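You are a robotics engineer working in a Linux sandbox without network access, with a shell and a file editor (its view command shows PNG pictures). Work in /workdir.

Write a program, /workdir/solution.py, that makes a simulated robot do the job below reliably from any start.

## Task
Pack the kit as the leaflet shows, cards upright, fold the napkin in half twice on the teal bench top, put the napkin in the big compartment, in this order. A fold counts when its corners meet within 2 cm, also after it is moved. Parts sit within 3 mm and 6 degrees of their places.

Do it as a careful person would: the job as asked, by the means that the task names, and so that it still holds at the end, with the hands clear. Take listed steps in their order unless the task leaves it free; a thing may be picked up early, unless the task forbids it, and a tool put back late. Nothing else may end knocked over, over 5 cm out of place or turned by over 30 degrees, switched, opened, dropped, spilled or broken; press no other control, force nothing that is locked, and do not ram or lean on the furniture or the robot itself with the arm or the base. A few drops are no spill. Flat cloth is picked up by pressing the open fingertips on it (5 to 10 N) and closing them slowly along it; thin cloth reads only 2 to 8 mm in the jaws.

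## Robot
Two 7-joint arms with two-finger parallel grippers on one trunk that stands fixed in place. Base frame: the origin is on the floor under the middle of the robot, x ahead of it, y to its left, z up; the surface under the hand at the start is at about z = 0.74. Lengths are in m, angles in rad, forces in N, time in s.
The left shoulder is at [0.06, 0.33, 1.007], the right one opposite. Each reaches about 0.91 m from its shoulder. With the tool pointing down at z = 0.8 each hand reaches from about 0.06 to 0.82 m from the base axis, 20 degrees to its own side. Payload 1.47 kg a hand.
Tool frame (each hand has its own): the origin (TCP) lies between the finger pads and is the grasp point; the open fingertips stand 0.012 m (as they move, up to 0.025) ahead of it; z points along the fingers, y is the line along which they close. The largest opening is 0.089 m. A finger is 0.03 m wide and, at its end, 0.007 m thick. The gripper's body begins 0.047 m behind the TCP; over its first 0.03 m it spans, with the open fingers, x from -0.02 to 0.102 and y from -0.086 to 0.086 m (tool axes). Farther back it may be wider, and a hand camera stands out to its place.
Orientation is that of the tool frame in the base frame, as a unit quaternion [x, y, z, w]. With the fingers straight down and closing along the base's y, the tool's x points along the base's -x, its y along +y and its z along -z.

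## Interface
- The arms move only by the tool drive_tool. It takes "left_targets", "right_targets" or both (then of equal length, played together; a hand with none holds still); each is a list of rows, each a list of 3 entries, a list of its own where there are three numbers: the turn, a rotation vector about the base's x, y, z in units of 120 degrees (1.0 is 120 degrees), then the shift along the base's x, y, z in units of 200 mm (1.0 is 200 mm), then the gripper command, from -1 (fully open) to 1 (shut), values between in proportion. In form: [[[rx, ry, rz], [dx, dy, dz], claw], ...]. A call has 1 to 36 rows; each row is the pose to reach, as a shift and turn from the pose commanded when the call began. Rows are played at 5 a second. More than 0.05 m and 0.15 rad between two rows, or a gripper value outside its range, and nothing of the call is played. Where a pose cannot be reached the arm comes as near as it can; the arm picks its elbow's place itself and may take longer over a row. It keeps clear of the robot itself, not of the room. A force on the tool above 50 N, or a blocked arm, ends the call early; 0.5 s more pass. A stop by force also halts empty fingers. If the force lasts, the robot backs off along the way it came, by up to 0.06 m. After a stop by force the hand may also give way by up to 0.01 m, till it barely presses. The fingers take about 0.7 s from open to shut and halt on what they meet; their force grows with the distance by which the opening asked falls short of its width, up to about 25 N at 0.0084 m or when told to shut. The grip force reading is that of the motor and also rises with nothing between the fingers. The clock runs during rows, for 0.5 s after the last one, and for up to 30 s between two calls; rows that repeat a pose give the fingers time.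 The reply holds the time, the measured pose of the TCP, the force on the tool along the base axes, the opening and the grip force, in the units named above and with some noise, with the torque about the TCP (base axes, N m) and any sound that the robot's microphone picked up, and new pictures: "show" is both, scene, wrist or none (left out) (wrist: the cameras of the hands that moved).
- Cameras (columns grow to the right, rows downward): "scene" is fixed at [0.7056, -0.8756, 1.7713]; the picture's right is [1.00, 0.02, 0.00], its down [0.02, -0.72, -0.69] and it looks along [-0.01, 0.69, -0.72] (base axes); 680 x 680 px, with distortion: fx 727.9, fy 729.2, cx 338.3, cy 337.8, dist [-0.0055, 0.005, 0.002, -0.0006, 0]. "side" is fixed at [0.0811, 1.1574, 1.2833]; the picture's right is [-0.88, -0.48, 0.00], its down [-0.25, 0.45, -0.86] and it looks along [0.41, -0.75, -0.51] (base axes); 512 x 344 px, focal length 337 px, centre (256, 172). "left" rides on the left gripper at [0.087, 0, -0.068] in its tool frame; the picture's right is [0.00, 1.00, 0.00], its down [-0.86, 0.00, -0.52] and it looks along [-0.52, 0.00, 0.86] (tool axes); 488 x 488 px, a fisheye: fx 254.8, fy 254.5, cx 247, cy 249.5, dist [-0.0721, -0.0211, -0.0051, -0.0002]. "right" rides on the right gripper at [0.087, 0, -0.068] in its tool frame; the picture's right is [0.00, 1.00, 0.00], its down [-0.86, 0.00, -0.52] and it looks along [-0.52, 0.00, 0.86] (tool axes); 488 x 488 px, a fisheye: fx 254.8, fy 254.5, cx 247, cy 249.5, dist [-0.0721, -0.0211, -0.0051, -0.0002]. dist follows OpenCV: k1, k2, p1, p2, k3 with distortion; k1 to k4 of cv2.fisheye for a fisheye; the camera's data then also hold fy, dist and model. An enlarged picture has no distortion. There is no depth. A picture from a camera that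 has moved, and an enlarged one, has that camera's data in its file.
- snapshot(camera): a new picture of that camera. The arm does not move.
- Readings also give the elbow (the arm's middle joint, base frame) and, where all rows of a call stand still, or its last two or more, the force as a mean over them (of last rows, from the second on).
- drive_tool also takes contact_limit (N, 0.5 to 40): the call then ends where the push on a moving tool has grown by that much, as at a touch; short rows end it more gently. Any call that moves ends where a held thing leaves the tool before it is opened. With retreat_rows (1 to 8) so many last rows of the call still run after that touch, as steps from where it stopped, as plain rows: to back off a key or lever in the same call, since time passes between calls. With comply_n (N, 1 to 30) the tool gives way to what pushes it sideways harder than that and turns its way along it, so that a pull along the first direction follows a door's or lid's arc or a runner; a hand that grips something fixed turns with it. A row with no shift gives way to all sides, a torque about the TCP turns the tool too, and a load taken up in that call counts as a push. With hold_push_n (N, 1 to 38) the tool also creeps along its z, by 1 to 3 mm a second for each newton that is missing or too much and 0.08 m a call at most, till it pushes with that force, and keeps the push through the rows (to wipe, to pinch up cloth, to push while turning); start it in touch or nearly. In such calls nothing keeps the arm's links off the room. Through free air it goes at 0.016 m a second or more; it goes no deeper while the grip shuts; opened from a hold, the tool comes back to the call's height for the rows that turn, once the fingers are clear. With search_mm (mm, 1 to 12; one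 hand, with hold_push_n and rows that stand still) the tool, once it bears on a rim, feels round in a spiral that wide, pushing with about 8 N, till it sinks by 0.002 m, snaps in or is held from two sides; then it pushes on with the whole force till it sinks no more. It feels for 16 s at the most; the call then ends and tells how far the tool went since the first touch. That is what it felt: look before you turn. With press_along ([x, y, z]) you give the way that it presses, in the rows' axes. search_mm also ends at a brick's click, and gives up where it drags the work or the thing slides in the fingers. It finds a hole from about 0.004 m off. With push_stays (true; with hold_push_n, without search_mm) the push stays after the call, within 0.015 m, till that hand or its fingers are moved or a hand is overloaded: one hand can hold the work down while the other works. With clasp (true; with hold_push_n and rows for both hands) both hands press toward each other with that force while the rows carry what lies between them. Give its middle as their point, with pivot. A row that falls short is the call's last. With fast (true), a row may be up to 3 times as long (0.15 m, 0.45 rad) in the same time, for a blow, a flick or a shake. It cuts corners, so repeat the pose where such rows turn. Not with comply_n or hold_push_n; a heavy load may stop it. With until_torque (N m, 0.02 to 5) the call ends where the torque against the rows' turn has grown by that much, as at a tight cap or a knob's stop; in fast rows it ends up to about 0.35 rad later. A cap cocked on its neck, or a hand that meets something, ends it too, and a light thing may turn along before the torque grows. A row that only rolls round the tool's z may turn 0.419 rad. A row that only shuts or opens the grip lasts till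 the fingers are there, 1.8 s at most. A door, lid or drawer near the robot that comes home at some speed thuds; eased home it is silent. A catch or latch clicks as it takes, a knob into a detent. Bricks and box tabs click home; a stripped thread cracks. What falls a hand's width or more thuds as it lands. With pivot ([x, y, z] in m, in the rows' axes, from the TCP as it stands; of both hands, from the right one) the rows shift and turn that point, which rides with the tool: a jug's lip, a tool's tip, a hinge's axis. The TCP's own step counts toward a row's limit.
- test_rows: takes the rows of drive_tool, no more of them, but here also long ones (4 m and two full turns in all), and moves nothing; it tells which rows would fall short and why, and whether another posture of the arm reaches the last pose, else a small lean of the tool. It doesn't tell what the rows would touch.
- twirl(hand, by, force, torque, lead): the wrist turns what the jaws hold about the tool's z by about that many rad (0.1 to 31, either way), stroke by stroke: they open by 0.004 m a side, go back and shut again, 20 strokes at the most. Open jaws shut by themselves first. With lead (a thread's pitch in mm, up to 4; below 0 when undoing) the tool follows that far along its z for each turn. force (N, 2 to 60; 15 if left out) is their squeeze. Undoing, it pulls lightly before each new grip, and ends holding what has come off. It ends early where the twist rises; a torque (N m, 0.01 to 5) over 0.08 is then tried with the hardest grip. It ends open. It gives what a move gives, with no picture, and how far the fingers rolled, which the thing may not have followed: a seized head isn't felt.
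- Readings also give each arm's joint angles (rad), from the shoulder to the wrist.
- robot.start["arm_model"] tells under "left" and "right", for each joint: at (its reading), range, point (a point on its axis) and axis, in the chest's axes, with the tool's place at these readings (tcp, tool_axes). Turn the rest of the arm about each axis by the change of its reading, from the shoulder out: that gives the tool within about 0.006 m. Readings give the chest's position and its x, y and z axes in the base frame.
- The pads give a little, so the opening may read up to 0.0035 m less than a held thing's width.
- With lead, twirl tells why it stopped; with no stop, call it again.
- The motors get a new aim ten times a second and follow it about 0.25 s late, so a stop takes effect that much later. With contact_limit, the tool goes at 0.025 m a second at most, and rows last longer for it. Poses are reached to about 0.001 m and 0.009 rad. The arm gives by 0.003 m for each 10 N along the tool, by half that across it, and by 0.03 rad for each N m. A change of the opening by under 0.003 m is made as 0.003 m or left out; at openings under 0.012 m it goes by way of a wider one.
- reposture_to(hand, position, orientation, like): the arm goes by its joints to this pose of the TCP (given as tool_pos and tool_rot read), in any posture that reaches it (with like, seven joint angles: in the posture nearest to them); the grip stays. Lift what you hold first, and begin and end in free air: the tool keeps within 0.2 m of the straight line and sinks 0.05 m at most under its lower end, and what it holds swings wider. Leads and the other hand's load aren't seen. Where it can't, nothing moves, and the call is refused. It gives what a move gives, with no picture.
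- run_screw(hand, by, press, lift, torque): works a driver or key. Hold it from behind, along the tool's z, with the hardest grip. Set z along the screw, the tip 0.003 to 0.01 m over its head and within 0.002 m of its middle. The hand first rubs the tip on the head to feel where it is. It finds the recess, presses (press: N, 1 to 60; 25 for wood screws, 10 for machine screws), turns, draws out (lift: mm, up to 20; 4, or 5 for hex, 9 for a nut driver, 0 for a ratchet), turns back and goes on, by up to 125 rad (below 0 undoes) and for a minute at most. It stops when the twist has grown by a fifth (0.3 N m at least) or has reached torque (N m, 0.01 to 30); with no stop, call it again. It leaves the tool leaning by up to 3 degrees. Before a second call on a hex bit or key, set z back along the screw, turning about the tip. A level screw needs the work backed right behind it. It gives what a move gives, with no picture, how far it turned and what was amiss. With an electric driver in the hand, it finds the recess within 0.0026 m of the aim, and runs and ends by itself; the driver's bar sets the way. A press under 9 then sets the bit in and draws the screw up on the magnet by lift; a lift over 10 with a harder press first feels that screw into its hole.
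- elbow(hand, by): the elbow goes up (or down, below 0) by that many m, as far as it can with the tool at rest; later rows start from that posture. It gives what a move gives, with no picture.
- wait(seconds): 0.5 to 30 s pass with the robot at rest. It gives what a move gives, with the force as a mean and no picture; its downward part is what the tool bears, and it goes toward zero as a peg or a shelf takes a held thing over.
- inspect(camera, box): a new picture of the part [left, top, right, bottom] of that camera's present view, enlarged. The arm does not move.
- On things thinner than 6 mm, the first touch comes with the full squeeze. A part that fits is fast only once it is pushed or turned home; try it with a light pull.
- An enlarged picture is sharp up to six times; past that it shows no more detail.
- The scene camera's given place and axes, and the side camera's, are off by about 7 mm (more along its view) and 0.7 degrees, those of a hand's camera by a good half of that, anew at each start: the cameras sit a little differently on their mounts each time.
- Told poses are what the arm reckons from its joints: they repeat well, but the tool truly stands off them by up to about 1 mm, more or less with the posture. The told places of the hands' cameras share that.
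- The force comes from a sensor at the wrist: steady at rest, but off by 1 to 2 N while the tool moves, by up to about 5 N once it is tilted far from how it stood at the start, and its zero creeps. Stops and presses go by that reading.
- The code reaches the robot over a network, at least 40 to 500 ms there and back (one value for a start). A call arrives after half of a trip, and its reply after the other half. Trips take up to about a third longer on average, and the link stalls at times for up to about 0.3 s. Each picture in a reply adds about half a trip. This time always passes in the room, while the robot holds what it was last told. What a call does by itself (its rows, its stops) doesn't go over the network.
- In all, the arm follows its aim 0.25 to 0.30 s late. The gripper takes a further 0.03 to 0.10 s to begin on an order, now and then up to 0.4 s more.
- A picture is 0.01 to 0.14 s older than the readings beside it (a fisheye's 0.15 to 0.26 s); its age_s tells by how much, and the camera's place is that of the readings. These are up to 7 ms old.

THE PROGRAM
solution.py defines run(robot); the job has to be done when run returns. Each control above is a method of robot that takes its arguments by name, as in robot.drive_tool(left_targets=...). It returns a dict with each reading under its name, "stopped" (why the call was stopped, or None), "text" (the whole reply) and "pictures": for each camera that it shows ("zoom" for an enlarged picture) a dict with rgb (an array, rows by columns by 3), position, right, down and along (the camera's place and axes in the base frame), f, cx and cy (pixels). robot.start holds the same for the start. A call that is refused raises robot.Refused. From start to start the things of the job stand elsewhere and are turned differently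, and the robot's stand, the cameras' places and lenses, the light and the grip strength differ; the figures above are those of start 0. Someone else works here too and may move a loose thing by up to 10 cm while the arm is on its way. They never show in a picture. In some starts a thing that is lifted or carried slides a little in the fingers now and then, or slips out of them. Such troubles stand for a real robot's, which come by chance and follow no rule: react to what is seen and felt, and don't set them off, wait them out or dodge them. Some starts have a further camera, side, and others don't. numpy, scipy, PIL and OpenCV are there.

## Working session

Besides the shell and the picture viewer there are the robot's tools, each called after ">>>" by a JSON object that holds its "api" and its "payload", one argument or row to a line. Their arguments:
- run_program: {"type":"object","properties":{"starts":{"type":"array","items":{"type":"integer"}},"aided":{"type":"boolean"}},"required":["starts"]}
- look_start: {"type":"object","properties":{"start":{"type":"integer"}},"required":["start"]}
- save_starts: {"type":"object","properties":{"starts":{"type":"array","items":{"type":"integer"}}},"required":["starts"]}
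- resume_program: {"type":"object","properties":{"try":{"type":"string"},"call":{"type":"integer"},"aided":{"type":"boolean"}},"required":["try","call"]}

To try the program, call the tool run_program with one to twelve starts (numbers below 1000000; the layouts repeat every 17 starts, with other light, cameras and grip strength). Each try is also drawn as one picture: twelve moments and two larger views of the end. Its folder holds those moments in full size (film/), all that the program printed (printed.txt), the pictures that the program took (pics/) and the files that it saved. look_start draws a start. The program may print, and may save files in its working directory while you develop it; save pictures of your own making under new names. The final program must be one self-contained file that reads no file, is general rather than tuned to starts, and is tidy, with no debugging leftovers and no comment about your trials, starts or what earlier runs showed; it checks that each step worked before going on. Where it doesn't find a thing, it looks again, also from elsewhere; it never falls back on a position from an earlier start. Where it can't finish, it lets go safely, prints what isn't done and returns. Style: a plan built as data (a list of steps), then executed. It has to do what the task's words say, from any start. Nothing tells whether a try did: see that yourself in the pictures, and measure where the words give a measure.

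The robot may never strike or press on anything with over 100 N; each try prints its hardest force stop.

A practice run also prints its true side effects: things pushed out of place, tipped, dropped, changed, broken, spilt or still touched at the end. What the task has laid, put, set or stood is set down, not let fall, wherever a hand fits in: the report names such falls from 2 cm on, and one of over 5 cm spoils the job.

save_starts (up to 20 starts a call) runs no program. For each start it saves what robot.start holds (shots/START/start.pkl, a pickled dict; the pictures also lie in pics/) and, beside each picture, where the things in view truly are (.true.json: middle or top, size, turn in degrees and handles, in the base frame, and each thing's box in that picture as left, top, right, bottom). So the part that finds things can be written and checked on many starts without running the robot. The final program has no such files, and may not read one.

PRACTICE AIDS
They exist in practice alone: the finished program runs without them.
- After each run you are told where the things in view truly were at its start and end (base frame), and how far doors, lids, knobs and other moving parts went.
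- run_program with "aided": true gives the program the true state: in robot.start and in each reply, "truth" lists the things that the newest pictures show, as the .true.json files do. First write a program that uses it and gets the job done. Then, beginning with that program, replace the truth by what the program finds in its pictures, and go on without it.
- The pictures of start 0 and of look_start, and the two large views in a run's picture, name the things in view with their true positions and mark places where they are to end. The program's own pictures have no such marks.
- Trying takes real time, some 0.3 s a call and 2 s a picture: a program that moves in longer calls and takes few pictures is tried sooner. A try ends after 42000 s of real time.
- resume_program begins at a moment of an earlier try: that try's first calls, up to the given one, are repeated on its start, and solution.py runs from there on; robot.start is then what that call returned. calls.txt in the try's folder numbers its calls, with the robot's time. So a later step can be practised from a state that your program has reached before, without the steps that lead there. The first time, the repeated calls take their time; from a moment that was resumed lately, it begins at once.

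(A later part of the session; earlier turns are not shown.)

```bash
cd /workdir && for d in runs/091_*; do echo == $d; grep -E "survey|STOP|UNWIND|lying|fallen|Trouble|trouble" $d/said.txt | cut -c1-200 | head -20; done
```

```text
== runs/091_start10
 18 survey [] []
 20   STOP 1 stopped in row 4 (right hand): the held thing left the tool; the commanded pose is now the measured one play<play<move<travel<carry<insert
 28 survey [] []
 31   STOP 1 stopped in row 9 (right hand): the force on the tool changed by as much as was asked; the commanded pose now l play<play<move<move<sink<lower
 31   STOP 0 stopped in row 7 (right hand): the force on the tool changed by as much as was asked; the commanded pose now l play<play<move<sits<advance<pack
 31  UNWIND left True [-7.0,-16.0,54.0,126.0,18.0,45.0,3.0] [49.0,-9.0,2.0,126.0,-1.0,43.0,17.0]
 38   STOP 1 stopped in row 3 (right hand): the held thing left the tool; the commanded pose is now the measured one play<play<move<travel<carry<insert
 46 survey [] []
 50   STOP 1 stopped in row 7 (right hand): the force on the tool changed by as much as was asked; the commanded pose now l play<play<move<move<sink<lower
 51  UNWIND right True [120.0,26.0,-118.0,132.0,20.0,36.0,15.0] [0.0,-12.0,6.0,132.0,-18.0,36.0,43.0]
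 55   STOP 1 stopped in row 6 (left hand): the force on the tool changed by as much as was asked; the commanded pose now li play<play<move<move<sink<lower
 60   STOP 1 stopped in row 7 (right hand): the force on the tool changed by as much as was asked; the commanded pose now l play<play<move<move<sink<lower
 65   STOP 1 stopped in row 7 (left hand): the force on the tool changed by as much as was asked; the commanded pose now li play<play<move<move<sink<lower
 70   STOP 1 stopped in row 7 (right hand): the force on the tool changed by as much as was asked; the commanded pose now l play<play<move<move<sink<lower
 75   STOP 1 stopped in row 7 (right hand): the force on the tool changed by as much as was asked; the commanded pose now l play<play<move<move<sink<lower
 80   STOP 1 stopped in row 7 (right hand): the force on the tool changed by as much as was asked; the commanded pose now l play<play<move<move<sink<lower
 84   STOP 1 stopped in row 6 (right hand): the force on the tool changed by as much as was asked; the commanded pose now l play<play<move<move<sink<lower
 84   STOP 1 stopped in row 7 (right hand): the force on the tool changed by as much as was asked; the commanded pose now l play<play<move<sits<advance<pack
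 88   STOP 1 stopped in row 6 (right hand): the force on the tool changed by as much as was asked; the commanded pose now l play<play<move<move<sink<lower
 89   STOP 1 stopped in row 7 (right hand): the force on the tool changed by as much as was asked; the commanded pose now l play<play<move<sits<advance<pack
== runs/091_start11
 18 survey [] []
 21   STOP 1 stopped in row 9 (right hand): the force on the tool changed by as much as was asked; the commanded pose now l play<play<move<move<sink<lower
 21   STOP 1 stopped in row 7 (right hand): the force on the tool changed by as much as was asked; the commanded pose now l play<play<move<sits<advance<pack
 30   STOP 1 stopped in row 7 (right hand): the force on the tool changed by as much as was asked; the commanded pose now l play<play<move<move<sink<lower
 35   STOP 0 stopped in row 7 (right hand): the force on the tool changed by as much as was asked; the commanded pose now l play<play<move<move<sink<lower
 35   STOP 0 stopped in row 2 (right hand): the force on the tool changed by as much as was asked; the commanded pose now l play<play<move<move<sink<lower
 40   STOP 1 stopped in row 7 (right hand): the force on the tool changed by as much as was asked; the commanded pose now l play<play<move<move<sink<lower
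 45   STOP 1 stopped in row 6 (right hand): the force on the tool changed by as much as was asked; the commanded pose now l play<play<move<move<sink<lower
 48   STOP 1 stopped in row 3 (right hand): the held thing left the tool; the commanded pose is now the measured one play<play<move<travel<carry<insert
 56 survey [] ['mustard jar']
 56  UNWIND right True [56.0,-59.0,-69.0,128.0,-26.0,64.0,-21.0] [-27.0,-12.0,-7.0,128.0,36.0,69.0,-71.0]
 65 survey [] ['mustard jar']
 67   STOP 1 stopped in row 4 (right hand): the force on the tool changed by as much as was asked; the commanded pose now l play<play<move<take<advance<pack
 67   STOP 1 stopped in row 8 (right hand): the force on the tool changed by as much as was asked; the commanded pose now l play<play<move<move<sink<set_down
 68   STOP 3 stopped in row 8 (right hand): the force on the tool changed by as much as was asked; the commanded pose now l play<play<move<move<sink<set_down
 68  UNWIND right True [-43.0,-8.0,61.0,117.0,10.0,58.0,-11.0] [16.0,-4.0,5.0,117.0,2.0,57.0,-5.0]
 72   STOP 1 stopped in row 7 (right hand): the force on the tool changed by as much as was asked; the commanded pose now l play<play<move<move<sink<lower
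 77   STOP 2 stopped in row 6 (right hand): the force on the tool changed by as much as was asked; the commanded pose now l play<play<move<move<sink<lower
 82   STOP 2 stopped in row 6 (right hand): the force on the tool changed by as much as was asked; the commanded pose now l play<play<move<move<sink<lower
 86   STOP 2 stopped in row 5 (right hand): the force on the tool changed by as much as was asked; the commanded pose now l play<play<move<move<sink<lower
== runs/091_start15
 18 survey [] []
 21   STOP 0 stopped in row 9 (right hand): the force on the tool changed by as much as was asked; the commanded pose now l play<play<move<move<sink<lower
 21   STOP 1 stopped in row 7 (right hand): the force on the tool changed by as much as was asked; the commanded pose now l play<play<move<sits<advance<pack
 30   STOP 1 stopped in row 6 (right hand): the force on the tool changed by as much as was asked; the commanded pose now l play<play<move<move<sink<lower
 35   STOP 1 stopped in row 7 (right hand): the force on the tool changed by as much as was asked; the commanded pose now l play<play<move<move<sink<lower
 40   STOP 1 stopped in row 7 (right hand): the force on the tool changed by as much as was asked; the commanded pose now l play<play<move<move<sink<lower
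 45   STOP 1 stopped in row 6 (right hand): the force on the tool changed by as much as was asked; the commanded pose now l play<play<move<move<sink<lower
 46  UNWIND right True [34.0,-31.0,-58.0,118.0,-28.0,75.0,19.0] [-37.0,-13.0,-1.0,119.0,0.0,69.0,-4.0]
 46  UNWIND left True [-26.0,-36.0,61.0,128.0,41.0,59.0,-20.0] [47.0,-15.0,-0.0,131.0,-1.0,47.0,11.0]
 50   STOP 1 stopped in row 6 (left hand): the force on the tool changed by as much as was asked; the commanded pose now li play<play<move<move<sink<lower
 55   STOP 2 stopped in row 7 (left hand): the force on the tool changed by as much as was asked; the commanded pose now li play<play<move<move<sink<lower
 60   STOP 1 stopped in row 6 (right hand): the force on the tool changed by as much as was asked; the commanded pose now l play<play<move<move<sink<lower
 64   STOP 1 stopped in row 4 (right hand): the force on the tool changed by as much as was asked; the commanded pose now l play<play<move<move<sink<lower
 64   STOP 1 stopped in row 2 (right hand): the force on the tool changed by as much as was asked; the commanded pose now l play<play<move<move<sink<lower
 64   STOP 1 stopped in row 7 (right hand): the force on the tool changed by as much as was asked; the commanded pose now l play<play<move<sits<advance<pack
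 68   STOP 1 stopped in row 6 (right hand): the force on the tool changed by as much as was asked; the commanded pose now l play<play<move<move<sink<lower
 69   STOP 1 stopped in row 7 (right hand): the force on the tool changed by as much as was asked; the commanded pose now l play<play<move<sits<advance<pack
== runs/091_start21
 18 survey [] []
 21   STOP 1 stopped in row 10 (right hand): the force on the tool changed by as much as was asked; the commanded pose now  play<play<move<move<sink<lower
 21   STOP 1 stopped in row 7 (right hand): the force on the tool changed by as much as was asked; the commanded pose now l play<play<move<sits<advance<pack
 21  UNWIND left True [-16.0,-10.0,65.0,125.0,10.0,33.0,17.0] [46.0,-4.0,5.0,124.0,-8.0,33.0,29.0]
 30 survey [] []
 39   STOP 0 stopped in row 7 (right hand): the force on the tool changed by as much as was asked; the commanded pose now l play<play<move<move<sink<lower
 44   STOP 0 stopped in row 7 (right hand): the force on the tool changed by as much as was asked; the commanded pose now l play<play<move<move<sink<lower
 49   STOP 1 stopped in row 6 (right hand): the force on the tool changed by as much as was asked; the commanded pose now l play<play<move<move<sink<lower
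 54   STOP 0 stopped in row 7 (right hand): the force on the tool changed by as much as was asked; the commanded pose now l play<play<move<move<sink<lower
 55  UNWIND left True [-24.0,-19.0,82.0,119.0,17.0,44.0,15.0] [56.0,-2.0,8.0,119.0,-12.0,43.0,36.0]
 59   STOP 1 stopped in row 7 (left hand): the force on the tool changed by as much as was asked; the commanded pose now li play<play<move<move<sink<lower
 64   STOP 0 stopped in row 7 (right hand): the force on the tool changed by as much as was asked; the commanded pose now l play<play<move<move<sink<lower
 69   STOP 0 stopped in row 6 (right hand): the force on the tool changed by as much as was asked; the commanded pose now l play<play<move<move<sink<lower
 72  UNWIND right False [-81.0,42.0,112.0,127.0,-21.0,59.0,-48.0] [-81.0,42.0,112.0,127.0,-21.0,59.0,-48.0]
 73   STOP 1 stopped in row 6 (right hand): the force on the tool changed by as much as was asked; the commanded pose now l play<play<move<move<sink<lower
 73   STOP 2 stopped in row 7 (right hand): the force on the tool changed by as much as was asked; the commanded pose now l play<play<move<sits<advance<pack
 73  UNWIND right True [-72.0,23.0,109.0,115.0,-23.0,74.0,-45.0] [25.0,-6.0,3.0,116.0,0.0,69.0,-63.0]
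 77   STOP 1 stopped in row 5 (right hand): the force on the tool changed by as much as was asked; the commanded pose now l play<play<move<move<sink<lower
 77   STOP 2 stopped in row 2 (right hand): the force on the tool changed by as much as was asked; the commanded pose now l play<play<move<move<sink<lower
 78   STOP 1 stopped in row 7 (right hand): the force on the tool changed by as much as was asked; the commanded pose now l play<play<move<sits<advance<pack
== runs/091_start36
 18 survey [] []
 21   STOP 1 stopped in row 10 (right hand): the force on the tool changed by as much as was asked; the commanded pose now  play<play<move<move<sink<lower
 21   STOP 1 stopped in row 2 (right hand): the force on the tool changed by as much as was asked; the commanded pose now l play<play<move<move<sink<lower
 21   STOP 1 stopped in row 7 (right hand): the force on the tool changed by as much as was asked; the commanded pose now l play<play<move<sits<advance<pack
 26  UNWIND right True [-41.0,-10.0,63.0,120.0,-5.0,49.0,45.0] [22.0,-5.0,3.0,120.0,-17.0,51.0,54.0]
 30   STOP 1 stopped in row 5 (right hand): the force on the tool changed by as much as was asked; the commanded pose now l play<play<move<move<sink<lower
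 30   STOP 1 stopped in row 2 (right hand): the force on the tool changed by as much as was asked; the commanded pose now l play<play<move<move<sink<lower
 35   STOP 0 stopped in row 7 (right hand): the force on the tool changed by as much as was asked; the commanded pose now l play<play<move<move<sink<lower
 40   STOP 0 stopped in row 7 (right hand): the force on the tool changed by as much as was asked; the commanded pose now l play<play<move<move<sink<lower
 41  UNWIND left True [-16.0,-8.0,73.0,116.0,17.0,53.0,-31.0] [57.0,-2.0,3.0,117.0,6.0,51.0,-23.0]
 45   STOP 1 stopped in row 7 (left hand): the force on the tool changed by as much as was asked; the commanded pose now li play<play<move<move<sink<lower
 50   STOP 1 stopped in row 5 (right hand): the force on the tool changed by as much as was asked; the commanded pose now l play<play<move<move<sink<lower
 50   STOP 1 stopped in row 2 (right hand): the force on the tool changed by as much as was asked; the commanded pose now l play<play<move<move<sink<lower
 55   STOP 1 stopped in row 5 (right hand): the force on the tool changed by as much as was asked; the commanded pose now l play<play<move<move<sink<lower
 55   STOP 2 stopped in row 2 (right hand): the force on the tool changed by as much as was asked; the commanded pose now l play<play<move<move<sink<lower
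 60   STOP 1 stopped in row 4 (right hand): the force on the tool changed by as much as was asked; the commanded pose now l play<play<move<move<sink<lower
 60   STOP 1 stopped in row 2 (right hand): the force on the tool changed by as much as was asked; the commanded pose now l play<play<move<move<sink<lower
 64   STOP 1 stopped in row 6 (right hand): the force on the tool changed by as much as was asked; the commanded pose now l play<play<move<move<sink<lower
 64   STOP 1 stopped in row 7 (right hand): the force on the tool changed by as much as was asked; the commanded pose now l play<play<move<sits<advance<pack
 68   STOP 1 stopped in row 5 (right hand): the force on the tool changed by as much as was asked; the commanded pose now l play<play<move<move<sink<lower
== runs/091_start85
 18 survey [] []
 21   STOP 0 stopped in row 9 (right hand): the force on the tool changed by as much as was asked; the commanded pose now l play<play<move<move<sink<lower
 21   STOP 1 stopped in row 7 (right hand): the force on the tool changed by as much as was asked; the commanded pose now l play<play<move<sits<advance<pack
 24  UNWIND right True [-41.0,3.0,64.0,115.0,-18.0,43.0,34.0] [14.0,2.0,8.0,115.0,-13.0,43.0,31.0]
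 30 survey [] []
 32   STOP 1 stopped in row 8 (right hand): the force on the tool changed by as much as was asked; the commanded pose now l play<play<move<move<sink<set_down
 41   STOP 1 stopped in row 7 (left hand): the force on the tool changed by as much as was asked; the commanded pose now li play<play<move<move<sink<lower
 44   STOP 3 stopped in row 3 (right hand): the held thing left the tool; the commanded pose is now the measured one play<play<move<move<carry<insert
 52 survey [] []
 56   STOP 1 stopped in row 7 (right hand): the force on the tool changed by as much as was asked; the commanded pose now l play<play<move<move<sink<lower
 60   STOP 1 stopped in row 8 (right hand): the force on the tool changed by as much as was asked; the commanded pose now l play<play<move<move<sink<set_down
 63   STOP 1 stopped in row 8 (right hand): the force on the tool changed by as much as was asked; the commanded pose now l play<play<move<move<sink<set_down
 67   STOP 1 stopped in row 7 (right hand): the force on the tool changed by as much as was asked; the commanded pose now l play<play<move<move<sink<lower
 72   STOP 1 stopped in row 7 (right hand): the force on the tool changed by as much as was asked; the commanded pose now l play<play<move<move<sink<lower
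 77   STOP 1 stopped in row 7 (right hand): the force on the tool changed by as much as was asked; the commanded pose now l play<play<move<move<sink<lower
 82   STOP 1 stopped in row 7 (right hand): the force on the tool changed by as much as was asked; the commanded pose now l play<play<move<move<sink<lower
 87   STOP 1 stopped in row 7 (left hand): the force on the tool changed by as much as was asked; the commanded pose now li play<play<move<move<sink<lower
 88  UNWIND left True [-69.0,-13.0,68.0,119.0,22.0,53.0,-19.0] [2.0,-5.0,1.0,120.0,6.0,50.0,-8.0]
 91   STOP 1 stopped in row 6 (right hand): the force on the tool changed by as much as was asked; the commanded pose now l play<play<move<move<sink<lower
 91   STOP 1 stopped in row 7 (right hand): the force on the tool changed by as much as was asked; the commanded pose now l play<play<move<sits<advance<pack
== runs/091_start9
 18 survey [] []
 21   STOP 1 stopped in row 5 (right hand): the force on the tool changed by as much as was asked; the commanded pose now l play<play<move<move<sink<lower
 21   STOP 1 stopped in row 7 (right hand): the force on the tool changed by as much as was asked; the commanded pose now l play<play<move<sits<advance<pack
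 30 survey [] []
 35  UNWIND right True [64.0,-8.0,-64.0,119.0,8.0,50.0,-45.0] [2.0,-3.0,-5.0,119.0,17.0,51.0,-51.0]
 39   STOP 0 stopped in row 7 (right hand): the force on the tool changed by as much as was asked; the commanded pose now l play<play<move<move<sink<lower
 44   STOP 1 stopped in row 7 (right hand): the force on the tool changed by as much as was asked; the commanded pose now l play<play<move<move<sink<lower
 49   STOP 1 stopped in row 7 (right hand): the force on the tool changed by as much as was asked; the commanded pose now l play<play<move<move<sink<lower
 54   STOP 1 stopped in row 6 (right hand): the force on the tool changed by as much as was asked; the commanded pose now l play<play<move<move<sink<lower
 59   STOP 0 stopped in row 6 (left hand): the force on the tool changed by as much as was asked; the commanded pose now li play<play<move<move<sink<lower
 64   STOP 1 stopped in row 5 (right hand): the force on the tool changed by as much as was asked; the commanded pose now l play<play<move<move<sink<lower
 69   STOP 1 stopped in row 7 (right hand): the force on the tool changed by as much as was asked; the commanded pose now l play<play<move<move<sink<lower
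 73   STOP 1 stopped in row 4 (right hand): the force on the tool changed by as much as was asked; the commanded pose now l play<play<move<move<sink<lower
 73   STOP 1 stopped in row 7 (right hand): the force on the tool changed by as much as was asked; the commanded pose now l play<play<move<sits<advance<pack
 77   STOP 1 stopped in row 4 (right hand): the force on the tool changed by as much as was asked; the commanded pose now l play<play<move<move<sink<lower
 77   STOP 1 stopped in row 2 (right hand): the force on the tool changed by as much as was asked; the commanded pose now l play<play<move<move<sink<lower
 78   STOP 1 stopped in row 7 (right hand): the force on the tool changed by as much as was asked; the commanded pose now l play<play<move<sits<advance<pack
```

```bash
cd /workdir && cat dev/p8_fold.py
```

```text
# ---------------------------------------------------------------- handling cloth

WIDE = 0.087                                 # the opening for gathering the most cloth
LEAD = {'left': -0.0043, 'right': -0.0014}   # where the strip is taken, from its middle, as laying it shifts the halves


def stroke(hands, start, end, force, way=0 * UP):
    """Presses the fingertips on the cloth and slowly shuts or opens them; given a way, only the finger on that side moves.

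    The hands quiver a little, so that no row waits for the fingers and friction does not halt them.
    """
    narrow, wide = sorted((start, end))
    ramp = [*np.linspace(wide, max(wide - 0.016, narrow, 0.0135), 5), *np.arange(wide - 0.022, max(narrow, 0.0135), -0.006), narrow]
    widths = [start] * 6 + (ramp if start > end else ramp[::-1]) + [end] * (1 if narrow else 3)
    steps = [upright((width - start) / 2 * way + 0.6 * (fingertip(width) - fingertip(start)) * UP,
                     0.003 * (-1) ** k * (4 < k < len(ramp) + 5)) for k, width in enumerate(widths)]
    t0 = hands[0].rig.reading['clock']  # dev
    dev_stopped = hands[0].rig.play({hand: [Pose(hand.pose.p + step.p, step.R @ hand.pose.R) for step in steps] for hand in hands},
                      {hand: [claw_for(width) for width in widths] for hand in hands}, hold_push_n=force, press_along=[0, 0, -1])
    say(" stroke", dev_stopped, [(h.width, float(h.read('finger_force')), float(h.read('contact_force')[2])) for h in hands], round(hands[0].rig.reading['clock'] - t0))


def gather(hands, start, end, force, way=0 * UP):
    """Gathers a pleat in each hand, and eases the hands off the cloth."""
    stroke(hands, start, end, force, way)
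    hands[0].rig.move({hand: [hand.pose + 0.007 * UP] for hand in hands}, hold=2)
    say('pinch', [(h.name, h.width, float(h.read('finger_force'))) for h in hands])


def open_toward(rig, way, opening):
    """Opens the hands so that only the finger on this side moves."""
    widths = {hand: np.linspace(max(hand.width, 0.0135), opening, int(opening / 0.008)) for hand in rig.hands}
    rig.play({hand: [hand.pose + (width - hand.width) / 2 * way for width in widths[hand]] for hand in widths},
             {hand: [claw_for(width) for width in widths[hand]] for hand in widths})


def pinch(hands, opening, force):
    """Takes a pleat of a single layer in each hand, pressing harder if one of them comes up empty."""
    rig, poses = hands[0].rig, {hand: [hand.pose] for hand in hands}
    for more in (0, 1.5, 3):
        gather(hands, opening, 0, force + more)
        if all(hand.width > 0.001 for hand in hands):
            return True
        rig.grip(hands, opening)
        rig.move(poses)
    return False


def pinch_middle(rig, along):
    """Gathers the strip's middle till its bend stands above the pads, which would else squeeze the inner layer out.

    The hands are centred by sight between the strokes. The last stroke is made only if the corners would else miss
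    each other. Gives the length gathered from each half.
    """
    def offsets():
        return np.nan_to_num([cloth_middle(hand.look()) @ along + LEAD[hand.name] for hand in rig.hands])

    poses, gathered = {hand: hand.pose + -fingertip(WIDE) * UP for hand in rig.hands}, (WIDE - 0.016) / 2
    gather(rig.hands, WIDE, 0.016, 11)
    for before, wide, narrow in ((0.016, 0.05, 0.016), (0.016, 0.044, 0), (0.006, 0.03, 0)):
        rig.grip(rig.hands, wide)
        for tries_left in (2, 1, 0):
            rig.move({hand: [hand.pose.at_height(pose.p[2] + 0.03), pose + 0.03 * UP, pose + fingertip(wide) * UP]
                      for hand, pose in poses.items()}, hold=3)
            shifts = offsets()
            say(' centre', shifts * 1000)
            if not tries_left or abs(shifts).max() < 0.0012:
                break
            poses = {hand: poses[hand] + shift * along for hand, shift in zip(rig.hands, shifts)}
        gather(rig.hands, wide, narrow, 11)
        gathered += (wide - before) / 2
        say(' final', offsets() * 1000) if not narrow else None
        if not narrow and abs(offsets() @ [2.7, -1.1] + 0.0035) < 0.011:
            break
    peek(rig, 'pinched', -np.cross(UP, pair_frame(rig).R[:, 0]))
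    return gathered


def let_go(rig, way, opening, wipe):
    """Opens the fingers ahead, wipes the pleat over with the finger behind it, and lifts the hands."""
    steps = [(share * opening, 0.0) for share in (0.35, 0.7, 1, 1)] + [(opening, share) for share in (0.3, 0.6, 1)]
    paths = {hand: [hand.pose + (width / 2 * (way + abs(hand.pose.R[2, 1]) * UP) + share * (wipe * way + 0.008 * UP))
                    for width, share in steps] for hand in rig.hands}
    rig.play(paths, {hand: [claw_for(width) for width, _ in steps] for hand in rig.hands})
    rig.move({hand: [hand.arm.eased(hand.pose + 0.1 * UP)] for hand in rig.hands})


def tip_frame(hand):
    return upright(hand.pose([0, 0, fingertip(hand.width)]), hand.pose.yaw)


def pair_frame(rig):
    """A frame between the fingertips of both hands, with x from the right to the left one."""
    right, left = tip_frame(rig.right).p, tip_frame(rig.left).p
    return upright((right + left) / 2, bearing(left - right))


def pull_taut(rig):
    """Draws the hands apart till the cloth between them pulls."""
    way = pair_frame(rig).R[:, 0]
    rig.move({hand: [hand.arm.eased(hand.pose + 0.023 * UP)] for hand in rig.hands}, pace=0.02, hold=1)
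    for step in [0.012] + [0.002] * 9:
        rig.move({hand: [hand.arm.eased(hand.pose + step * hand.side * way)] for hand in rig.hands}, hold=2)
        pull = -(rig.left.read('contact_force') - rig.right.read('contact_force')) @ way / 2
        if pull > 1.5:
            break
    say('taut', round(norm(rig.left.pose.p - rig.right.pose.p), 4), round(pull, 2))


def carry_cloth(rig, grips, start, frames, pace):
    stopped = rig.carry(grips, between(start, frames, pace))
    if stopped or any(hand.width < 0.001 for hand in grips):
        raise Trouble(f'the napkin cannot be carried: {stopped or "it slipped"}')


def hang_and_lay(rig, drop, end, way, rolls, run_up):
    """Lifts the cloth till it hangs by so much from both hands, and draws it out flat along the way till they are at the end.

    Over the run-up they sink but slowly, so that the hems trail. They lean along the way by the rolls:
    by the first while the cloth hangs, by the second at the end.
    """
    def rolled(frame, angle):
        return Pose(frame.p, turn(angle * np.cross(UP, way)) @ frame.R)

    frame = pair_frame(rig)
    grips = {hand: frame.inv() @ hand.pose for hand in rig.hands}
    low = rolled(end, rolls[0]) + ((drop - 0.01) * (UP - way) - 0.015 * way)
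    top = low + (0.045 * UP - run_up * way)
    end = rolled(end, rolls[1]) + 0.007 * np.sin(rolls[1]) * UP
    carry_cloth(rig, grips, frame, [frame.at_height(top.p[2])] + [top] * 6, 0.03)
    peek(rig, 'hang', way)
    carry_cloth(rig, grips, top, [low, end + (0.016 * UP - 0.02 * way), end], 0.02)
    peek(rig, 'laid', way)


# ---------------------------------------------------------------- folding

class Folder:
    """Keeps track of the napkin, folds it beside the box and draws it into the big compartment."""

    def __init__(self, rig, packer):
        self.rig, self.packer = rig, packer
        self.cloth, self.size = None, None
        self.border = None                         # how far the first stripe is from the hem that will end on top
        self.hand, self.level = rig.left, 0.0      # the hand that looks at it, and the height of what it lies on

    @property
    def wall(self):
        """The y of the box's left side at its widest."""
        return self.packer.box([[-0.18, 0.118, 0], [0.18, 0.118, 0]])[:, 1].max()

    def see(self, near, height):
        """Looks down on the napkin, first over the given point and then round it."""
        hand = self.hand
        self.rig.other(hand).park()
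        hand.grip(OPEN)
        spots = [near + np.array(shift) for shift in ([0, 0, 0], [0, 0.15, 0], [-0.15, -0.15, 0], [0.1, 0, 0])]
        for _ in range(7):
            spot = np.clip(spots.pop(0), [0.36, -0.3, BENCH], [0.7, 0.65, BENCH])
            hand.go(hand.arm.eased(overhead(spot, 0, height)), hold=3)
            view = hand.look()
            self.cloth = find_cloth(view, self.level + 0.002)
            if self.cloth:
                pixels = view.project(self.cloth.outline)
                if view.inside(pixels, 12).all() and not sample(cv2.dilate(gripper_mask(view), np.ones((9, 9))), pixels).any():
                    peek(self, 'seen', view)
                    return
                spots.insert(0, self.cloth.frame.p)
                height = min(0.48, height + 0.03)
            if not spots:
                break
        raise Trouble('the napkin is not to be seen whole')

    def touch_down(self, spots, opening, layers):
        """Brings each hand's open fingertips just over its spot (point, yaw, tilt), unless the napkin has been moved."""
        poses = {hand: tips_at(point + (self.level + 0.003 + 0.0015 * layers) * UP, yaw, tilt, opening) for hand, (point, yaw, tilt) in spots.items()}
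        middle = np.mean([pose.p for pose in poses.values()], 0)
        for hand, pose in poses.items():
            hand.grip(opening)
            apart = (pose.p - middle) * max(0, 0.14 / (norm(pose.p - middle) + 1e-9) - 1)
            hand.go(hand.arm.eased(pose + (0.07 * UP + apart)), hold=2)
        if not self.cloth.lies_in(self.hand.look()):
            self.see(self.cloth.frame.p, 0.4)
            raise Moved('the napkin does not stay where it is')
        self.rig.move({hand: [pose + 0.02 * UP, pose] for hand, pose in poses.items()}, pace=0.025)

    def slide(self, point, yaw, layers, start, goal):
        """Presses the left hand's open fingertips on a point of the cloth, and slides it along from one frame to another."""
        hand = self.rig.left
        self.touch_down({hand: (point, yaw, 0.0)}, 0.08, layers)
        path = between(hand.pose, [goal @ start.inv() @ hand.pose], 0.02, 0.25)
        hand.play([hand.pose] * 6 + path, hold_push_n=3, press_along=[0, 0, -1])
        hand.move(hand.pose + 0.04 * UP)

    def confirm(self, angle, shares):
        """Makes sure that the napkin's sides along and across the heading are these shares of its full size."""
        excess = self.cloth.sides(angle) - self.size * np.array(shares)[:, None]
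        say('excess', excess.ravel() * 1000)
        if abs(excess).max() > 0.04:
            raise Trouble('the napkin does not lie neatly folded')

    def find(self):
        self.see(self.packer.box([0, 0.36, 0]), 0.4)
        self.size, self.border = 1.03 * self.cloth.sides(0).mean(), self.cloth.first_stripe(np.pi / 2, 0.5)

    def side_spots(self):
        right, left = self.cloth.line(np.pi / 2, 0.5, 0.02)
        yaw = bearing(left - right)
        return {self.rig.right: (right, yaw, rad(4)), self.rig.left: (left, yaw, 0.0)}

    def spots_across(self, right, left):
        """Spots for two hands close together, which stand back to back."""
        yaw = bearing(left - right)
        return {self.rig.right: (right, yaw + np.pi, -rad(2)), self.rig.left: (left, yaw, 0.0)}

    def draw_near(self):
        """Slides the napkin toward the robot by its near edge, till the right hand reaches the middle of its side."""
        for _ in range(3):
            point, far = self.cloth.line(0, 0.5, 0.03)
            start, goal = upright(point, bearing(far - point)), upright([0.31, self.wall + 0.18, BENCH])
            if self.rig.right.arm.spare(tips_at(*self.side_spots()[self.rig.right], 0)) > 0.012:
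                return
            self.slide(point, start.yaw, 1, start, goal)
            self.see(goal([0.13, 0, 0]), 0.4)
        raise Trouble('the napkin cannot be drawn within reach')

    def fold_first(self):
        """Lifts the napkin by the middles of two sides, and lays it down as a strip."""
        self.draw_near()
        rig, half = self.rig, self.cloth.sides(np.pi / 2)[1].mean() / 2
        self.touch_down(self.side_spots(), 0.036, 1)
        if not pinch(rig.hands, 0.036, 7.5):
            raise Trouble('the napkin cannot be pinched')
        pull_taut(rig)
        strip = upright([0.43, min(self.wall + 0.25, 0.335), BENCH + 0.005], rad(30))
        way = -strip.R[:, 1]
        hang_and_lay(rig, half - 0.014, strip + half / 2 * way, way, (rad(22), rad(10)), 0.05)
        let_go(rig, way, 0.04, 0.025)
        self.see(strip.p, 0.34)
        self.confirm(rad(30), (1, 0.5))

    def fold_second(self):
        """Lifts the strip by its middle, and lays it down as a square."""
        rig, half, along = self.rig, self.cloth.sides(rad(120))[1].mean() / 2, self.cloth.facing(rad(30)).R[:, 0]
        self.touch_down(self.spots_across(*self.cloth.line(rad(120), 0.5, 0.018) + np.outer([LEAD['right'], LEAD['left']], along)), WIDE, 2)
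        gathered = pinch_middle(rig, along)
        crease = upright([0.475, self.wall + 0.115, BENCH + 0.006], np.pi / 2)
        way = -crease.R[:, 1]
        hang_and_lay(rig, half - gathered + 0.008, crease, way, (rad(35), rad(30)), 0.085)
        let_go(rig, way, 0.085, 0.04)
        self.see(crease.p, 0.28)

    def tighten(self):
        """Draws the top layer out to the other hems by a small pleat, if its check shows that it falls short of them."""
        hand, short = self.rig.left, (self.cloth.first_stripe(0, 0.8) - self.border + 0.003) % CHECK - 0.003
        say('short', short * 1000)
        if short > 0.008:
            corner = Pose(self.cloth.corners(0)[3], self.cloth.facing(0).R)
            self.touch_down({hand: (corner([0.04 + short, -0.026, 0]), corner.yaw + np.pi / 2, 0.0)}, 0.03, 3)
            if pinch([hand], 0.03, 6):
                pulled = hand.pose + min(short - 0.004, 0.014) * corner.R @ [-1, -0.4, 0]
                hand.move(hand.pose + 0.004 * UP, pulled + 0.004 * UP, pulled + -0.004 * UP, pace=0.005)
                stroke([hand], 0, 0.03, 2.5)
            hand.move(hand.pose + 0.04 * UP)
            self.see(self.cloth.frame.p, 0.28)
        self.confirm(0, (0.5, 0.5))

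    def stow(self):
        """Lifts the napkin by a tall pleat, stands that in the box, and draws it out flat by the hems."""
        rig, box, way = self.rig, self.packer.box, self.cloth.facing(0).R[:, 0]
        shares = 1 - (TAIL + WIDE / 2) / self.cloth.sides(np.pi / 2)[1, ::-1, None]
        self.touch_down(self.spots_across(*self.cloth.line(np.pi / 2, shares, 0.02)), WIDE, 4)
        way = -pair_frame(rig).R[:, 1]
        poses = {hand: hand.pose + ((0.078 - WIDE) / 2 * way + (fingertip(0.078) - fingertip(WIDE)) * UP) for hand in rig.hands}
        gather(rig.hands, WIDE, 0.018, 12, way)
        peek(rig, 'gathered', way)
        rig.move({hand: [hand.pose + 0.015 * UP] for hand in poses})
        open_toward(rig, way, 0.078)
        rig.move({hand: [pose + 0.015 * UP, pose] for hand, pose in poses.items()})
        gather(rig.hands, 0.078, 0, 7, way)
        peek(rig, 'pinched', way)
        last = pair_frame(rig)
        grips = {hand: last.inv() @ hand.pose for hand in rig.hands}
        for leg in PATH:
            frames = [last.at_height(BENCH + 0.1)] * (leg is PATH[0])
            frames += [box @ Pose([x, 0, FLOOR + z], turn([0, -rad(roll), 0]) @ turn([0, 0, np.pi / 2])) for x, z, roll in leg]
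            carry_cloth(rig, grips, last, frames, 0.018)
            last = frames[-1]
            peek(rig, 'leg', box.R[:, 0])
        back = -box.R[:, 0]
        open_toward(rig, back, 0.018)
        stroke(rig.hands, 0.018, 0.085, 3, back)
        peek(rig, 'spread', box.R[:, 0])
        tips = pair_frame(rig) + 0.049 * back
        frames = between(tips, [tips.nudged([0, 0.005, 0, -0.15, 0, 0]), tips.nudged([0, 0.032, 0, -0.15, 0, 0])], 0.008)
        rig.play({hand: [frame @ tips.inv() @ hand.pose for frame in frames] for hand in rig.hands}, {}, hold_push_n=3, press_along=[0, 0, -1])
        peek(rig, 'drawn', box.R[:, 0])
        rig.move({hand: [hand.arm.eased(hand.pose + 0.1 * UP)] for hand in rig.hands})
        self.level = FLOOR
        self.see(box(BAY), 0.26)
        peek(self, 'stowed', self.hand.look())
        say('sides', self.cloth.sides(box.yaw).ravel() * 1000)
        if abs(box.inv()(self.cloth.outline) - BAY)[:, :2].max() > 0.11 or self.cloth.sides(box.yaw).min() < 0.3 * self.size:
            raise Trouble('the napkin does not lie flat in the big compartment')
TAIL = 0.04
PATH = [[(-0.06, 0.094, 0)], [(-0.06, 0.055, -15), (-0.02, 0.022, -15), (0.007, 0.008, 0)]]
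```

```bash
cd /workdir && cat dev/p7_napkin.py dev/p9_job.py dev/p1_hand.py
```

```text
# ---------------------------------------------------------------- the napkin

CHECK = 0.023                                # from one red stripe to the next


class Cloth:
    """The napkin's outline on the bench, and the picture that shows it."""

    def __init__(self, outline, view):
        self.outline, self.view = outline, view
        middle, _, angle = cv2.minAreaRect((outline[:, :2] / MM).astype(np.float32))
        self.frame = upright([middle[0] * MM, middle[1] * MM, BENCH], rad(angle))

    def facing(self, angle):
        """Its frame, with x along the side nearest to this heading."""
        return upright(self.frame.p, angle + wrap(self.frame.yaw - angle, np.pi / 2))

    def corners(self, angle):
        """Its corners in that frame's order: back right, front right, front left, back left."""
        local = self.facing(angle).inv()(self.outline)
        return np.array([self.outline[np.argsort(local @ [x, y, 0])[-2:]].mean(0)
                         for x, y in ((-1, -1), (1, -1), (1, 1), (-1, 1))])

    def sides(self, angle):
        """The lengths of its two sides along the heading, and of the two across it."""
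        points = self.corners(angle)
        return norm(points - np.roll(points, -1, 0), axis=1)[[0, 2, 1, 3]].reshape(2, 2)

    def line(self, angle, share, inset):
        """Two points inset from its edges on a line along the heading, at this share of its width from the right."""
        points = self.corners(angle)
        back, front = points[:2] + share * (points[:1:-1] - points[:2])
        frame = upright((back + front) / 2, bearing(front - back))
        x, y, _ = frame.inv()(self.outline).T
        near = (abs(y) < 0.015) & (abs(x) > 0.35 * norm(front - back))
        ends = [np.median(x[near & (x * side > 0)]) if (near & (x * side > 0)).any()
                else side * norm(front - back) / 2 for side in (-1, 1)]
        return frame([[ends[0] + inset, 0, 0], [ends[1] - inset, 0, 0]])

    def first_stripe(self, angle, share):
        """How far from the back end of that line the top layer's check has a red stripe, give or take whole checks."""
        back, front = self.line(angle, share, 0)
        x, y = np.meshgrid(np.arange(40, 120) * CHECK / 40, np.linspace(-CHECK, CHECK, 21) / 2)
        points = upright(back, bearing(front - back))(np.stack([x, y, np.full_like(x, 0.003)], -1))
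        redness = sample(tones(self.view), self.view.project(points))[..., 0]
        return np.angle((redness * np.exp(2j * np.pi * x / CHECK)).sum()) * CHECK / (2 * np.pi)

    def lies_in(self, view):
        """Tells if the picture has no bench top inside this outline and no red check just outside it."""
        chart = Chart([view], self.frame.p - 0.26, self.frame.p + 0.26)
        (tone, seen), = chart.seen(0.003)
        cells = ((self.outline - chart.grid[0, 0])[:, 1::-1] / chart.cell).round().astype(np.int32)
        inside = cv2.fillPoly(np.zeros(seen.shape, np.uint8), [cells], 1)
        seen = seen & (norm(chart.grid - view.eye.p, axis=-1) < 0.35)
        bare = seen & (cv2.erode(inside, np.ones((5, 5))) > 0) & (abs(tone[..., :2]).max(-1) < 0.08)
        red = seen & (cv2.dilate(inside, np.ones((7, 7))) < cv2.dilate(inside, np.ones((15, 15)))) & (tone[..., 0] > 0.7)
        say(' lies', int(bare.sum()), int(red.sum()))
        return bare.sum() + 4 * red.sum() < 60


def find_cloth(view, height=0.002):
    """The outline of the red and white check in one picture, or None."""
    def disc(cells):
        return cv2.getStructuringElement(cv2.MORPH_ELLIPSE, (cells, cells))

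    chart = Chart([view], view.eye.p - 0.5, view.eye.p + 0.5, 0.0015)
    (tone, seen), = chart.seen(height)
    plain = seen & (tone[..., 1] > -0.13)
    red = cv2.morphologyEx((plain & (tone[..., 0] > 0.6)).astype(np.uint8), cv2.MORPH_OPEN, disc(3))
    check = cv2.morphologyEx(cv2.morphologyEx(red, cv2.MORPH_CLOSE, disc(25)), cv2.MORPH_OPEN, disc(25))
    if not check.any():
        return None
    white = np.percentile(tone[..., 0][check > 0], 10)
    cloth = (plain & (tone[..., 0] > 0.6 * white)).astype(np.uint8) & cv2.dilate(check, disc(45)) & cv2.dilate(red, disc(33))
    cloth = cv2.morphologyEx(cv2.morphologyEx(cloth, cv2.MORPH_CLOSE, disc(3)), cv2.MORPH_OPEN, np.ones((3, 3)))
    cells = max(cv2.findContours(cloth, cv2.RETR_EXTERNAL, cv2.CHAIN_APPROX_NONE)[0], key=cv2.contourArea)
    return Cloth(chart.grid[cells[:, 0, 1], cells[:, 0, 0]], view) if cv2.contourArea(cells) * chart.cell ** 2 > 0.008 else None


def cloth_middle(view):
    """How far aside of the fingers the middle between the strip's ends lies; nan unless both are seen."""
    frame, tone, ends = upright(view.tcp.p, view.tcp.yaw).at_height(BENCH + 0.003), tones(view), []
    lengths = np.arange(0.16, 0.06, -0.0005)
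    for side in (-1, 1):
        lines = [[[x, side * length, 0] for length in lengths] for x in np.linspace(-0.028, -0.01, 7)]
        redness, blueness, _ = sample(tone, view.project(frame(lines))).T
        redness = (redness * (blueness > -0.15)).max(1)
        ends.append(lengths[(redness > 0.25 + np.median(redness[:30]) / 2).argmax()])
    say('  ends', np.array(ends) * 1000)
    return frame.R[:, 1] * ((ends[1] - ends[0]) / 2 if max(ends) < 0.15 else np.nan)


# ---------------------------------------------------------------- the job

def make_plan(rig, packer, folder):
    """The steps of the job: (what it is, action, its arguments)."""
    return [
        ('raise the arms', rig.wake, ()),
        *[(f'calibrate the {name} camera', packer.calibrate, (name,)) for name in HANDS],
        ('find the parts', packer.survey, ()),
        *[(f'pack the {name}', packer.pack, (name,)) for name in packer.parts],
        ('find the napkin', folder.find, ()),
        ('fold the napkin once', folder.fold_first, ()),
        ('fold the napkin again', folder.fold_second, ()),
        ('tighten the second fold', folder.tighten, ()),
        ('put the napkin in the big compartment', folder.stow, ()),
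        ('take the hands away', rig.withdraw, ()),
    ]


def carry_out(action, arguments):
    """Does one step, and begins it anew if what it needs has been moved."""
    for _ in range(3):
        try:
            return action(*arguments)
        except Moved:
            continue
    return action(*arguments)


def run(robot):
    rig = Rig(robot)
    packer = Packer(rig)
    plan = make_plan(rig, packer, Folder(rig, packer))
    for number, (_, action, arguments) in enumerate(plan):
        try:
            carry_out(action, arguments)
        except (Trouble, robot.Refused) as trouble:
            print(f'Stopped: {trouble}. Not done: ' + '; '.join(name for name, _, _ in plan[number:-1]) + '.')
            rig.withdraw()
            return
    print('The kit is packed, and the napkin lies folded in the big compartment.')


def claw_for(width):
    return float(np.clip(1 - 2 * width / 0.0893, -1, 1))


def easing(count):
    shares = np.arange(1, count + 1) / count
    return shares - 0.2 * np.sin(2 * np.pi * shares) / (2 * np.pi)


def between(start, goals, pace, arm=0.2):
    """Poses from start through the goals, at most pace apart, easing in and out of each leg."""
    poses = []
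    for goal in goals:
        length, angle = start.gap(goal)
        count = int(np.ceil(1.2 * max(length / pace, angle / min(0.14, pace / arm), 1e-6)))
        poses += [start.toward(goal, share) for share in easing(count)]
        start = goal
    return poses


def row(start, pose, claw):
    return [(turn_of(pose.R @ start.R.T) / rad(120)).tolist(), ((pose.p - start.p) / 0.2).tolist(), float(claw)]


class Hand:
    """One arm with its gripper and camera."""

    def __init__(self, rig, name):
        start = rig.robot.start
        self.rig, self.robot, self.name = rig, rig.robot, name
        chest = Pose(start['chest position'], np.array(start['chest axes']).T)
        self.arm = Linkage(start['arm_model'][name], chest)
        self.side = 1 if name == 'left' else -1
        self.rest = tool([0.4, 0.6 * self.side, 1.05], 0.6 * self.side, 0.1)
        self.claw = -1.0
        self.lens = View(start['pictures'][name])
        self.mount = self.pose.inv() @ self.lens.told
        self.fix = np.zeros(6)

    def read(self, what):
        return np.array(self.rig.reading[f'{self.name}_{what}'])

    @property
    def pose(self):
        return Pose(self.read('tool_pos'), Rotation.from_quat(self.read('tool_rot')).as_matrix())

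    @property
    def width(self):
        return float(self.read('gripper_width'))

    def play(self, poses, claws=None, **options):
        return self.rig.play({self: poses}, {self: claws} if claws is not None else {}, **options)

    def move(self, *goals, pace=0.045, hold=0, **options):
        return self.play(between(self.pose, goals, pace) + [goals[-1]] * hold, **options)

    def route(self, goal, height=CRUISE):
        """Three stations to the goal: up clear of the bench, half way round, and over the goal."""
        first, last = (pose.at_height(max(pose.p[2], height)) for pose in (self.pose, goal))
        half = first.toward(last, 0.5)
        swings = self.arm.swing(first), self.arm.swing(last)
        if abs(swings[0] - swings[1]) > 2:
            half = tool(half.p, self.arm.azimuth(half.p) + np.mean(swings))
        return [self.arm.eased(pose) for pose in (first, half, last)]

    def travel(self, stations, pace=0.045):
        """Goes through the stations in short legs, and undoes any twist that the upper arm gathers on the way."""
        for station in stations:
            start = self.pose
            count = int(start.gap(station)[0] / 0.22) + 1
            for k in range(count):
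                pose = self.arm.eased(start.toward(station, (k + 1) / count))
                stopped = self.move(pose, pace=pace)
                if self.wound and 'left the tool' not in (stopped or ''):
                    stopped = self.unwind(pose)
                if stopped and 'out of reach' not in stopped:
                    return stopped
        return stopped

    def go(self, goal, hold=0):
        """Takes the empty hand to the goal over the tops of things."""
        self.travel(self.route(goal))
        return self.move(goal, hold=hold)

    @property
    def wound(self):
        joints = self.read('joint angles')
        return abs(joints[2]) > (1.0 if joints[1] < 0.3 else 1.6) or abs(joints[4]) > 2.1

    def unwind(self, goal):
        """Rises, takes a plain posture well over the goal, and comes down on it."""
        high = self.arm.eased(goal.at_height(max(goal.p[2], BENCH + 0.27)))
        self.move(self.arm.eased(self.pose.at_height(high.p[2])))
        before = self.read('joint angles')
        ok = self.reposture(high)
        say(' UNWIND', self.name, ok, np.degrees(before).round(), np.degrees(self.read('joint angles')).round())
        return self.move(high, goal)

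    def grip(self, width):
        """Sets the opening; a width of 0 squeezes with the full force."""
        return self.rig.grip([self], width)

    def reposture(self, pose):
        joints = self.arm.posture(pose)
        if joints is None:
            return False
        try:
            self.rig.note(self.robot.reposture_to(
                hand=self.name, position=pose.p.tolist(), like=joints.tolist(),
                orientation=Rotation.from_matrix(pose.R).as_quat().tolist()))
        except self.robot.Refused:
            return False
        return True

    def park(self):
        if self.pose.gap(self.rest)[0] > 0.02:
            self.go(self.rest)

    def look(self, points=None, pad=5):
        """A new picture from this hand: the whole fisheye, or enlarged round the points."""
        if points is None:
            data = self.rig.note(self.robot.snapshot(camera=self.name))['pictures'][self.name]
        else:
            pixels = self.lens.project(points, (self.pose @ self.mount).nudged(self.fix))
            middle = np.clip((pixels.min(0) + pixels.max(0)) / 2, 60, 428)
            half = np.clip(np.ptp(pixels, axis=0).max() / 2 + pad, 30, 150)
            box = np.clip([middle - half, middle + half], 0, 488).ravel().astype(int).tolist()
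            data = self.rig.note(self.robot.inspect(camera=self.name, box=box))['pictures']['zoom']
        view = View(data, self, None, self.width)
        view.tcp = view.told @ self.mount.inv()
        view.eye = view.told.nudged(self.fix)
        return view


class Rig:
    """The robot with its latest readings."""

    def __init__(self, robot):
        self.robot, self.reading = robot, dict(robot.start)
        self.left, self.right = self.hands = [Hand(self, name) for name in HANDS]

    def other(self, hand):
        return self.left if hand is self.right else self.right

    def note(self, reply):
        self.reading.update(reply)
        return reply

    def play(self, paths, claws, **options):
        """Drives each hand through its poses, one a row; tells why that ended early, if it did."""
        starts = {hand: hand.pose for hand in paths}
        steps = {hand: [(starts[hand], hand.claw)] for hand in paths}
        for k, poses in enumerate(zip(*paths.values())):
            gaps = np.array([steps[hand][-1][0].gap(pose) for hand, pose in zip(paths, poses)])
            count = int((gaps / [0.049, 0.147]).max()) + 1
            for hand, pose in zip(paths, poses):
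                last, claw = steps[hand][-1][0], claws[hand][k] if hand in claws else hand.claw
                steps[hand] += [(last.toward(pose, (j + 1) / count), claw) for j in range(count)]
        for first in range(1, max(map(len, steps.values())), 36):
            rows = {}
            for hand in paths:
                part = steps[hand][first:first + 36]
                rows[hand.name + '_targets'] = [row(starts[hand], pose, claw) for pose, claw in part]
                starts[hand], hand.claw = part[-1]
            reply = self.note(self.robot.drive_tool(**rows, **options))
            short = [str(value) for key, value in reply.items() if 'out of reach' in key]
            if reply['stopped'] or short:
                return reply['stopped'] or 'out of reach: ' + short[0]
        return None

    def move(self, goals, pace=0.045, hold=0, **options):
        """Moves the hands together, each through its own list of goals."""
        paths = {hand: [hand.pose] for hand in goals}
        for leg in zip(*goals.values()):
            count = max(len(between(paths[hand][-1], [goal], pace)) for hand, goal in zip(goals, leg))
            for hand, goal in zip(goals, leg):
                paths[hand] += [paths[hand][-1].toward(goal, share) for share in easing(count)]
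        return self.play({hand: path[1:] + path[-1:] * hold for hand, path in paths.items()}, {}, **options)

    def go(self, goals, hold=0):
        """Takes the hands to their goals over the tops of things."""
        return self.move({hand: hand.route(goal) + [goal] for hand, goal in goals.items()}, hold=hold)

    def grip(self, hands, width, rows=2):
        return self.play({hand: [hand.pose] * rows for hand in hands}, {hand: [claw_for(width)] * rows for hand in hands})

    def carry(self, grips, frames):
        """Takes the hands along with a moving frame, in which grips gives their poses."""
        return self.play({hand: [hand.arm.eased(frame @ grip) for frame in frames] for hand, grip in grips.items()}, {})

    def wake(self):
        for hand in self.hands:
            hand.reposture(hand.rest)

    def withdraw(self):
        """Sets down whatever the hands still hold, lets go of it, and parks them."""
        holding = [hand for hand in self.hands if hand.claw > 0.95 and hand.width > 0.001]
        if holding:
            drop = min(hand.pose.p[2] for hand in holding) - BENCH - 0.03
            self.move({hand: [hand.pose + -max(drop, 0.001) * UP] for hand in holding}, pace=0.006, contact_limit=4)
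        for hand in holding:
            hand.grip(min(hand.width + 0.012, OPEN))
        for hand in self.hands:
            hand.park()
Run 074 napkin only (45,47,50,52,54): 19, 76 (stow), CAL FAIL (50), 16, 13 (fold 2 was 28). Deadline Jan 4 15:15
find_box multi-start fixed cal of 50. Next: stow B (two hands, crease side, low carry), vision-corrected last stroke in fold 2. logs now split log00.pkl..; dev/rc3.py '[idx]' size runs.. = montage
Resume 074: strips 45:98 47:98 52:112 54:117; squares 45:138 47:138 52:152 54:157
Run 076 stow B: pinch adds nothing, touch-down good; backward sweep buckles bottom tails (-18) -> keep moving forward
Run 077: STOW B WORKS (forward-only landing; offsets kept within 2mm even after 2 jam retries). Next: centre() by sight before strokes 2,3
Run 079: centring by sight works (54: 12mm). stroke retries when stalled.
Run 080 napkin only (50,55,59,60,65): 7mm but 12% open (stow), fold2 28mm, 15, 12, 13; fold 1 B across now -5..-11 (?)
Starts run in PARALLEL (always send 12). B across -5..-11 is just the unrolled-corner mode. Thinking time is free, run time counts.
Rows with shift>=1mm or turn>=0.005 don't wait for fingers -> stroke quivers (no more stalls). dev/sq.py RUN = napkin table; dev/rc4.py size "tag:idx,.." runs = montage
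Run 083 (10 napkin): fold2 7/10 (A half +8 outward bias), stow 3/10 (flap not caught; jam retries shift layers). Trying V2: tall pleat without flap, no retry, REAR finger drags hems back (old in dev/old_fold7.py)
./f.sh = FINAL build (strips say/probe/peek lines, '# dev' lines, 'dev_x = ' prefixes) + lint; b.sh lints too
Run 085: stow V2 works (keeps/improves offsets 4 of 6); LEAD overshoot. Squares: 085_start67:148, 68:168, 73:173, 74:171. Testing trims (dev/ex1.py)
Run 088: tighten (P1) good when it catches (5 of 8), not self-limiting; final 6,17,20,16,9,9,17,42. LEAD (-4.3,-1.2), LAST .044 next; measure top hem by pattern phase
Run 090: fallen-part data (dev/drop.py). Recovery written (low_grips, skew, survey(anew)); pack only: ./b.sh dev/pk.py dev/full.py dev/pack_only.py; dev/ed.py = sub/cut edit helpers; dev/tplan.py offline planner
```

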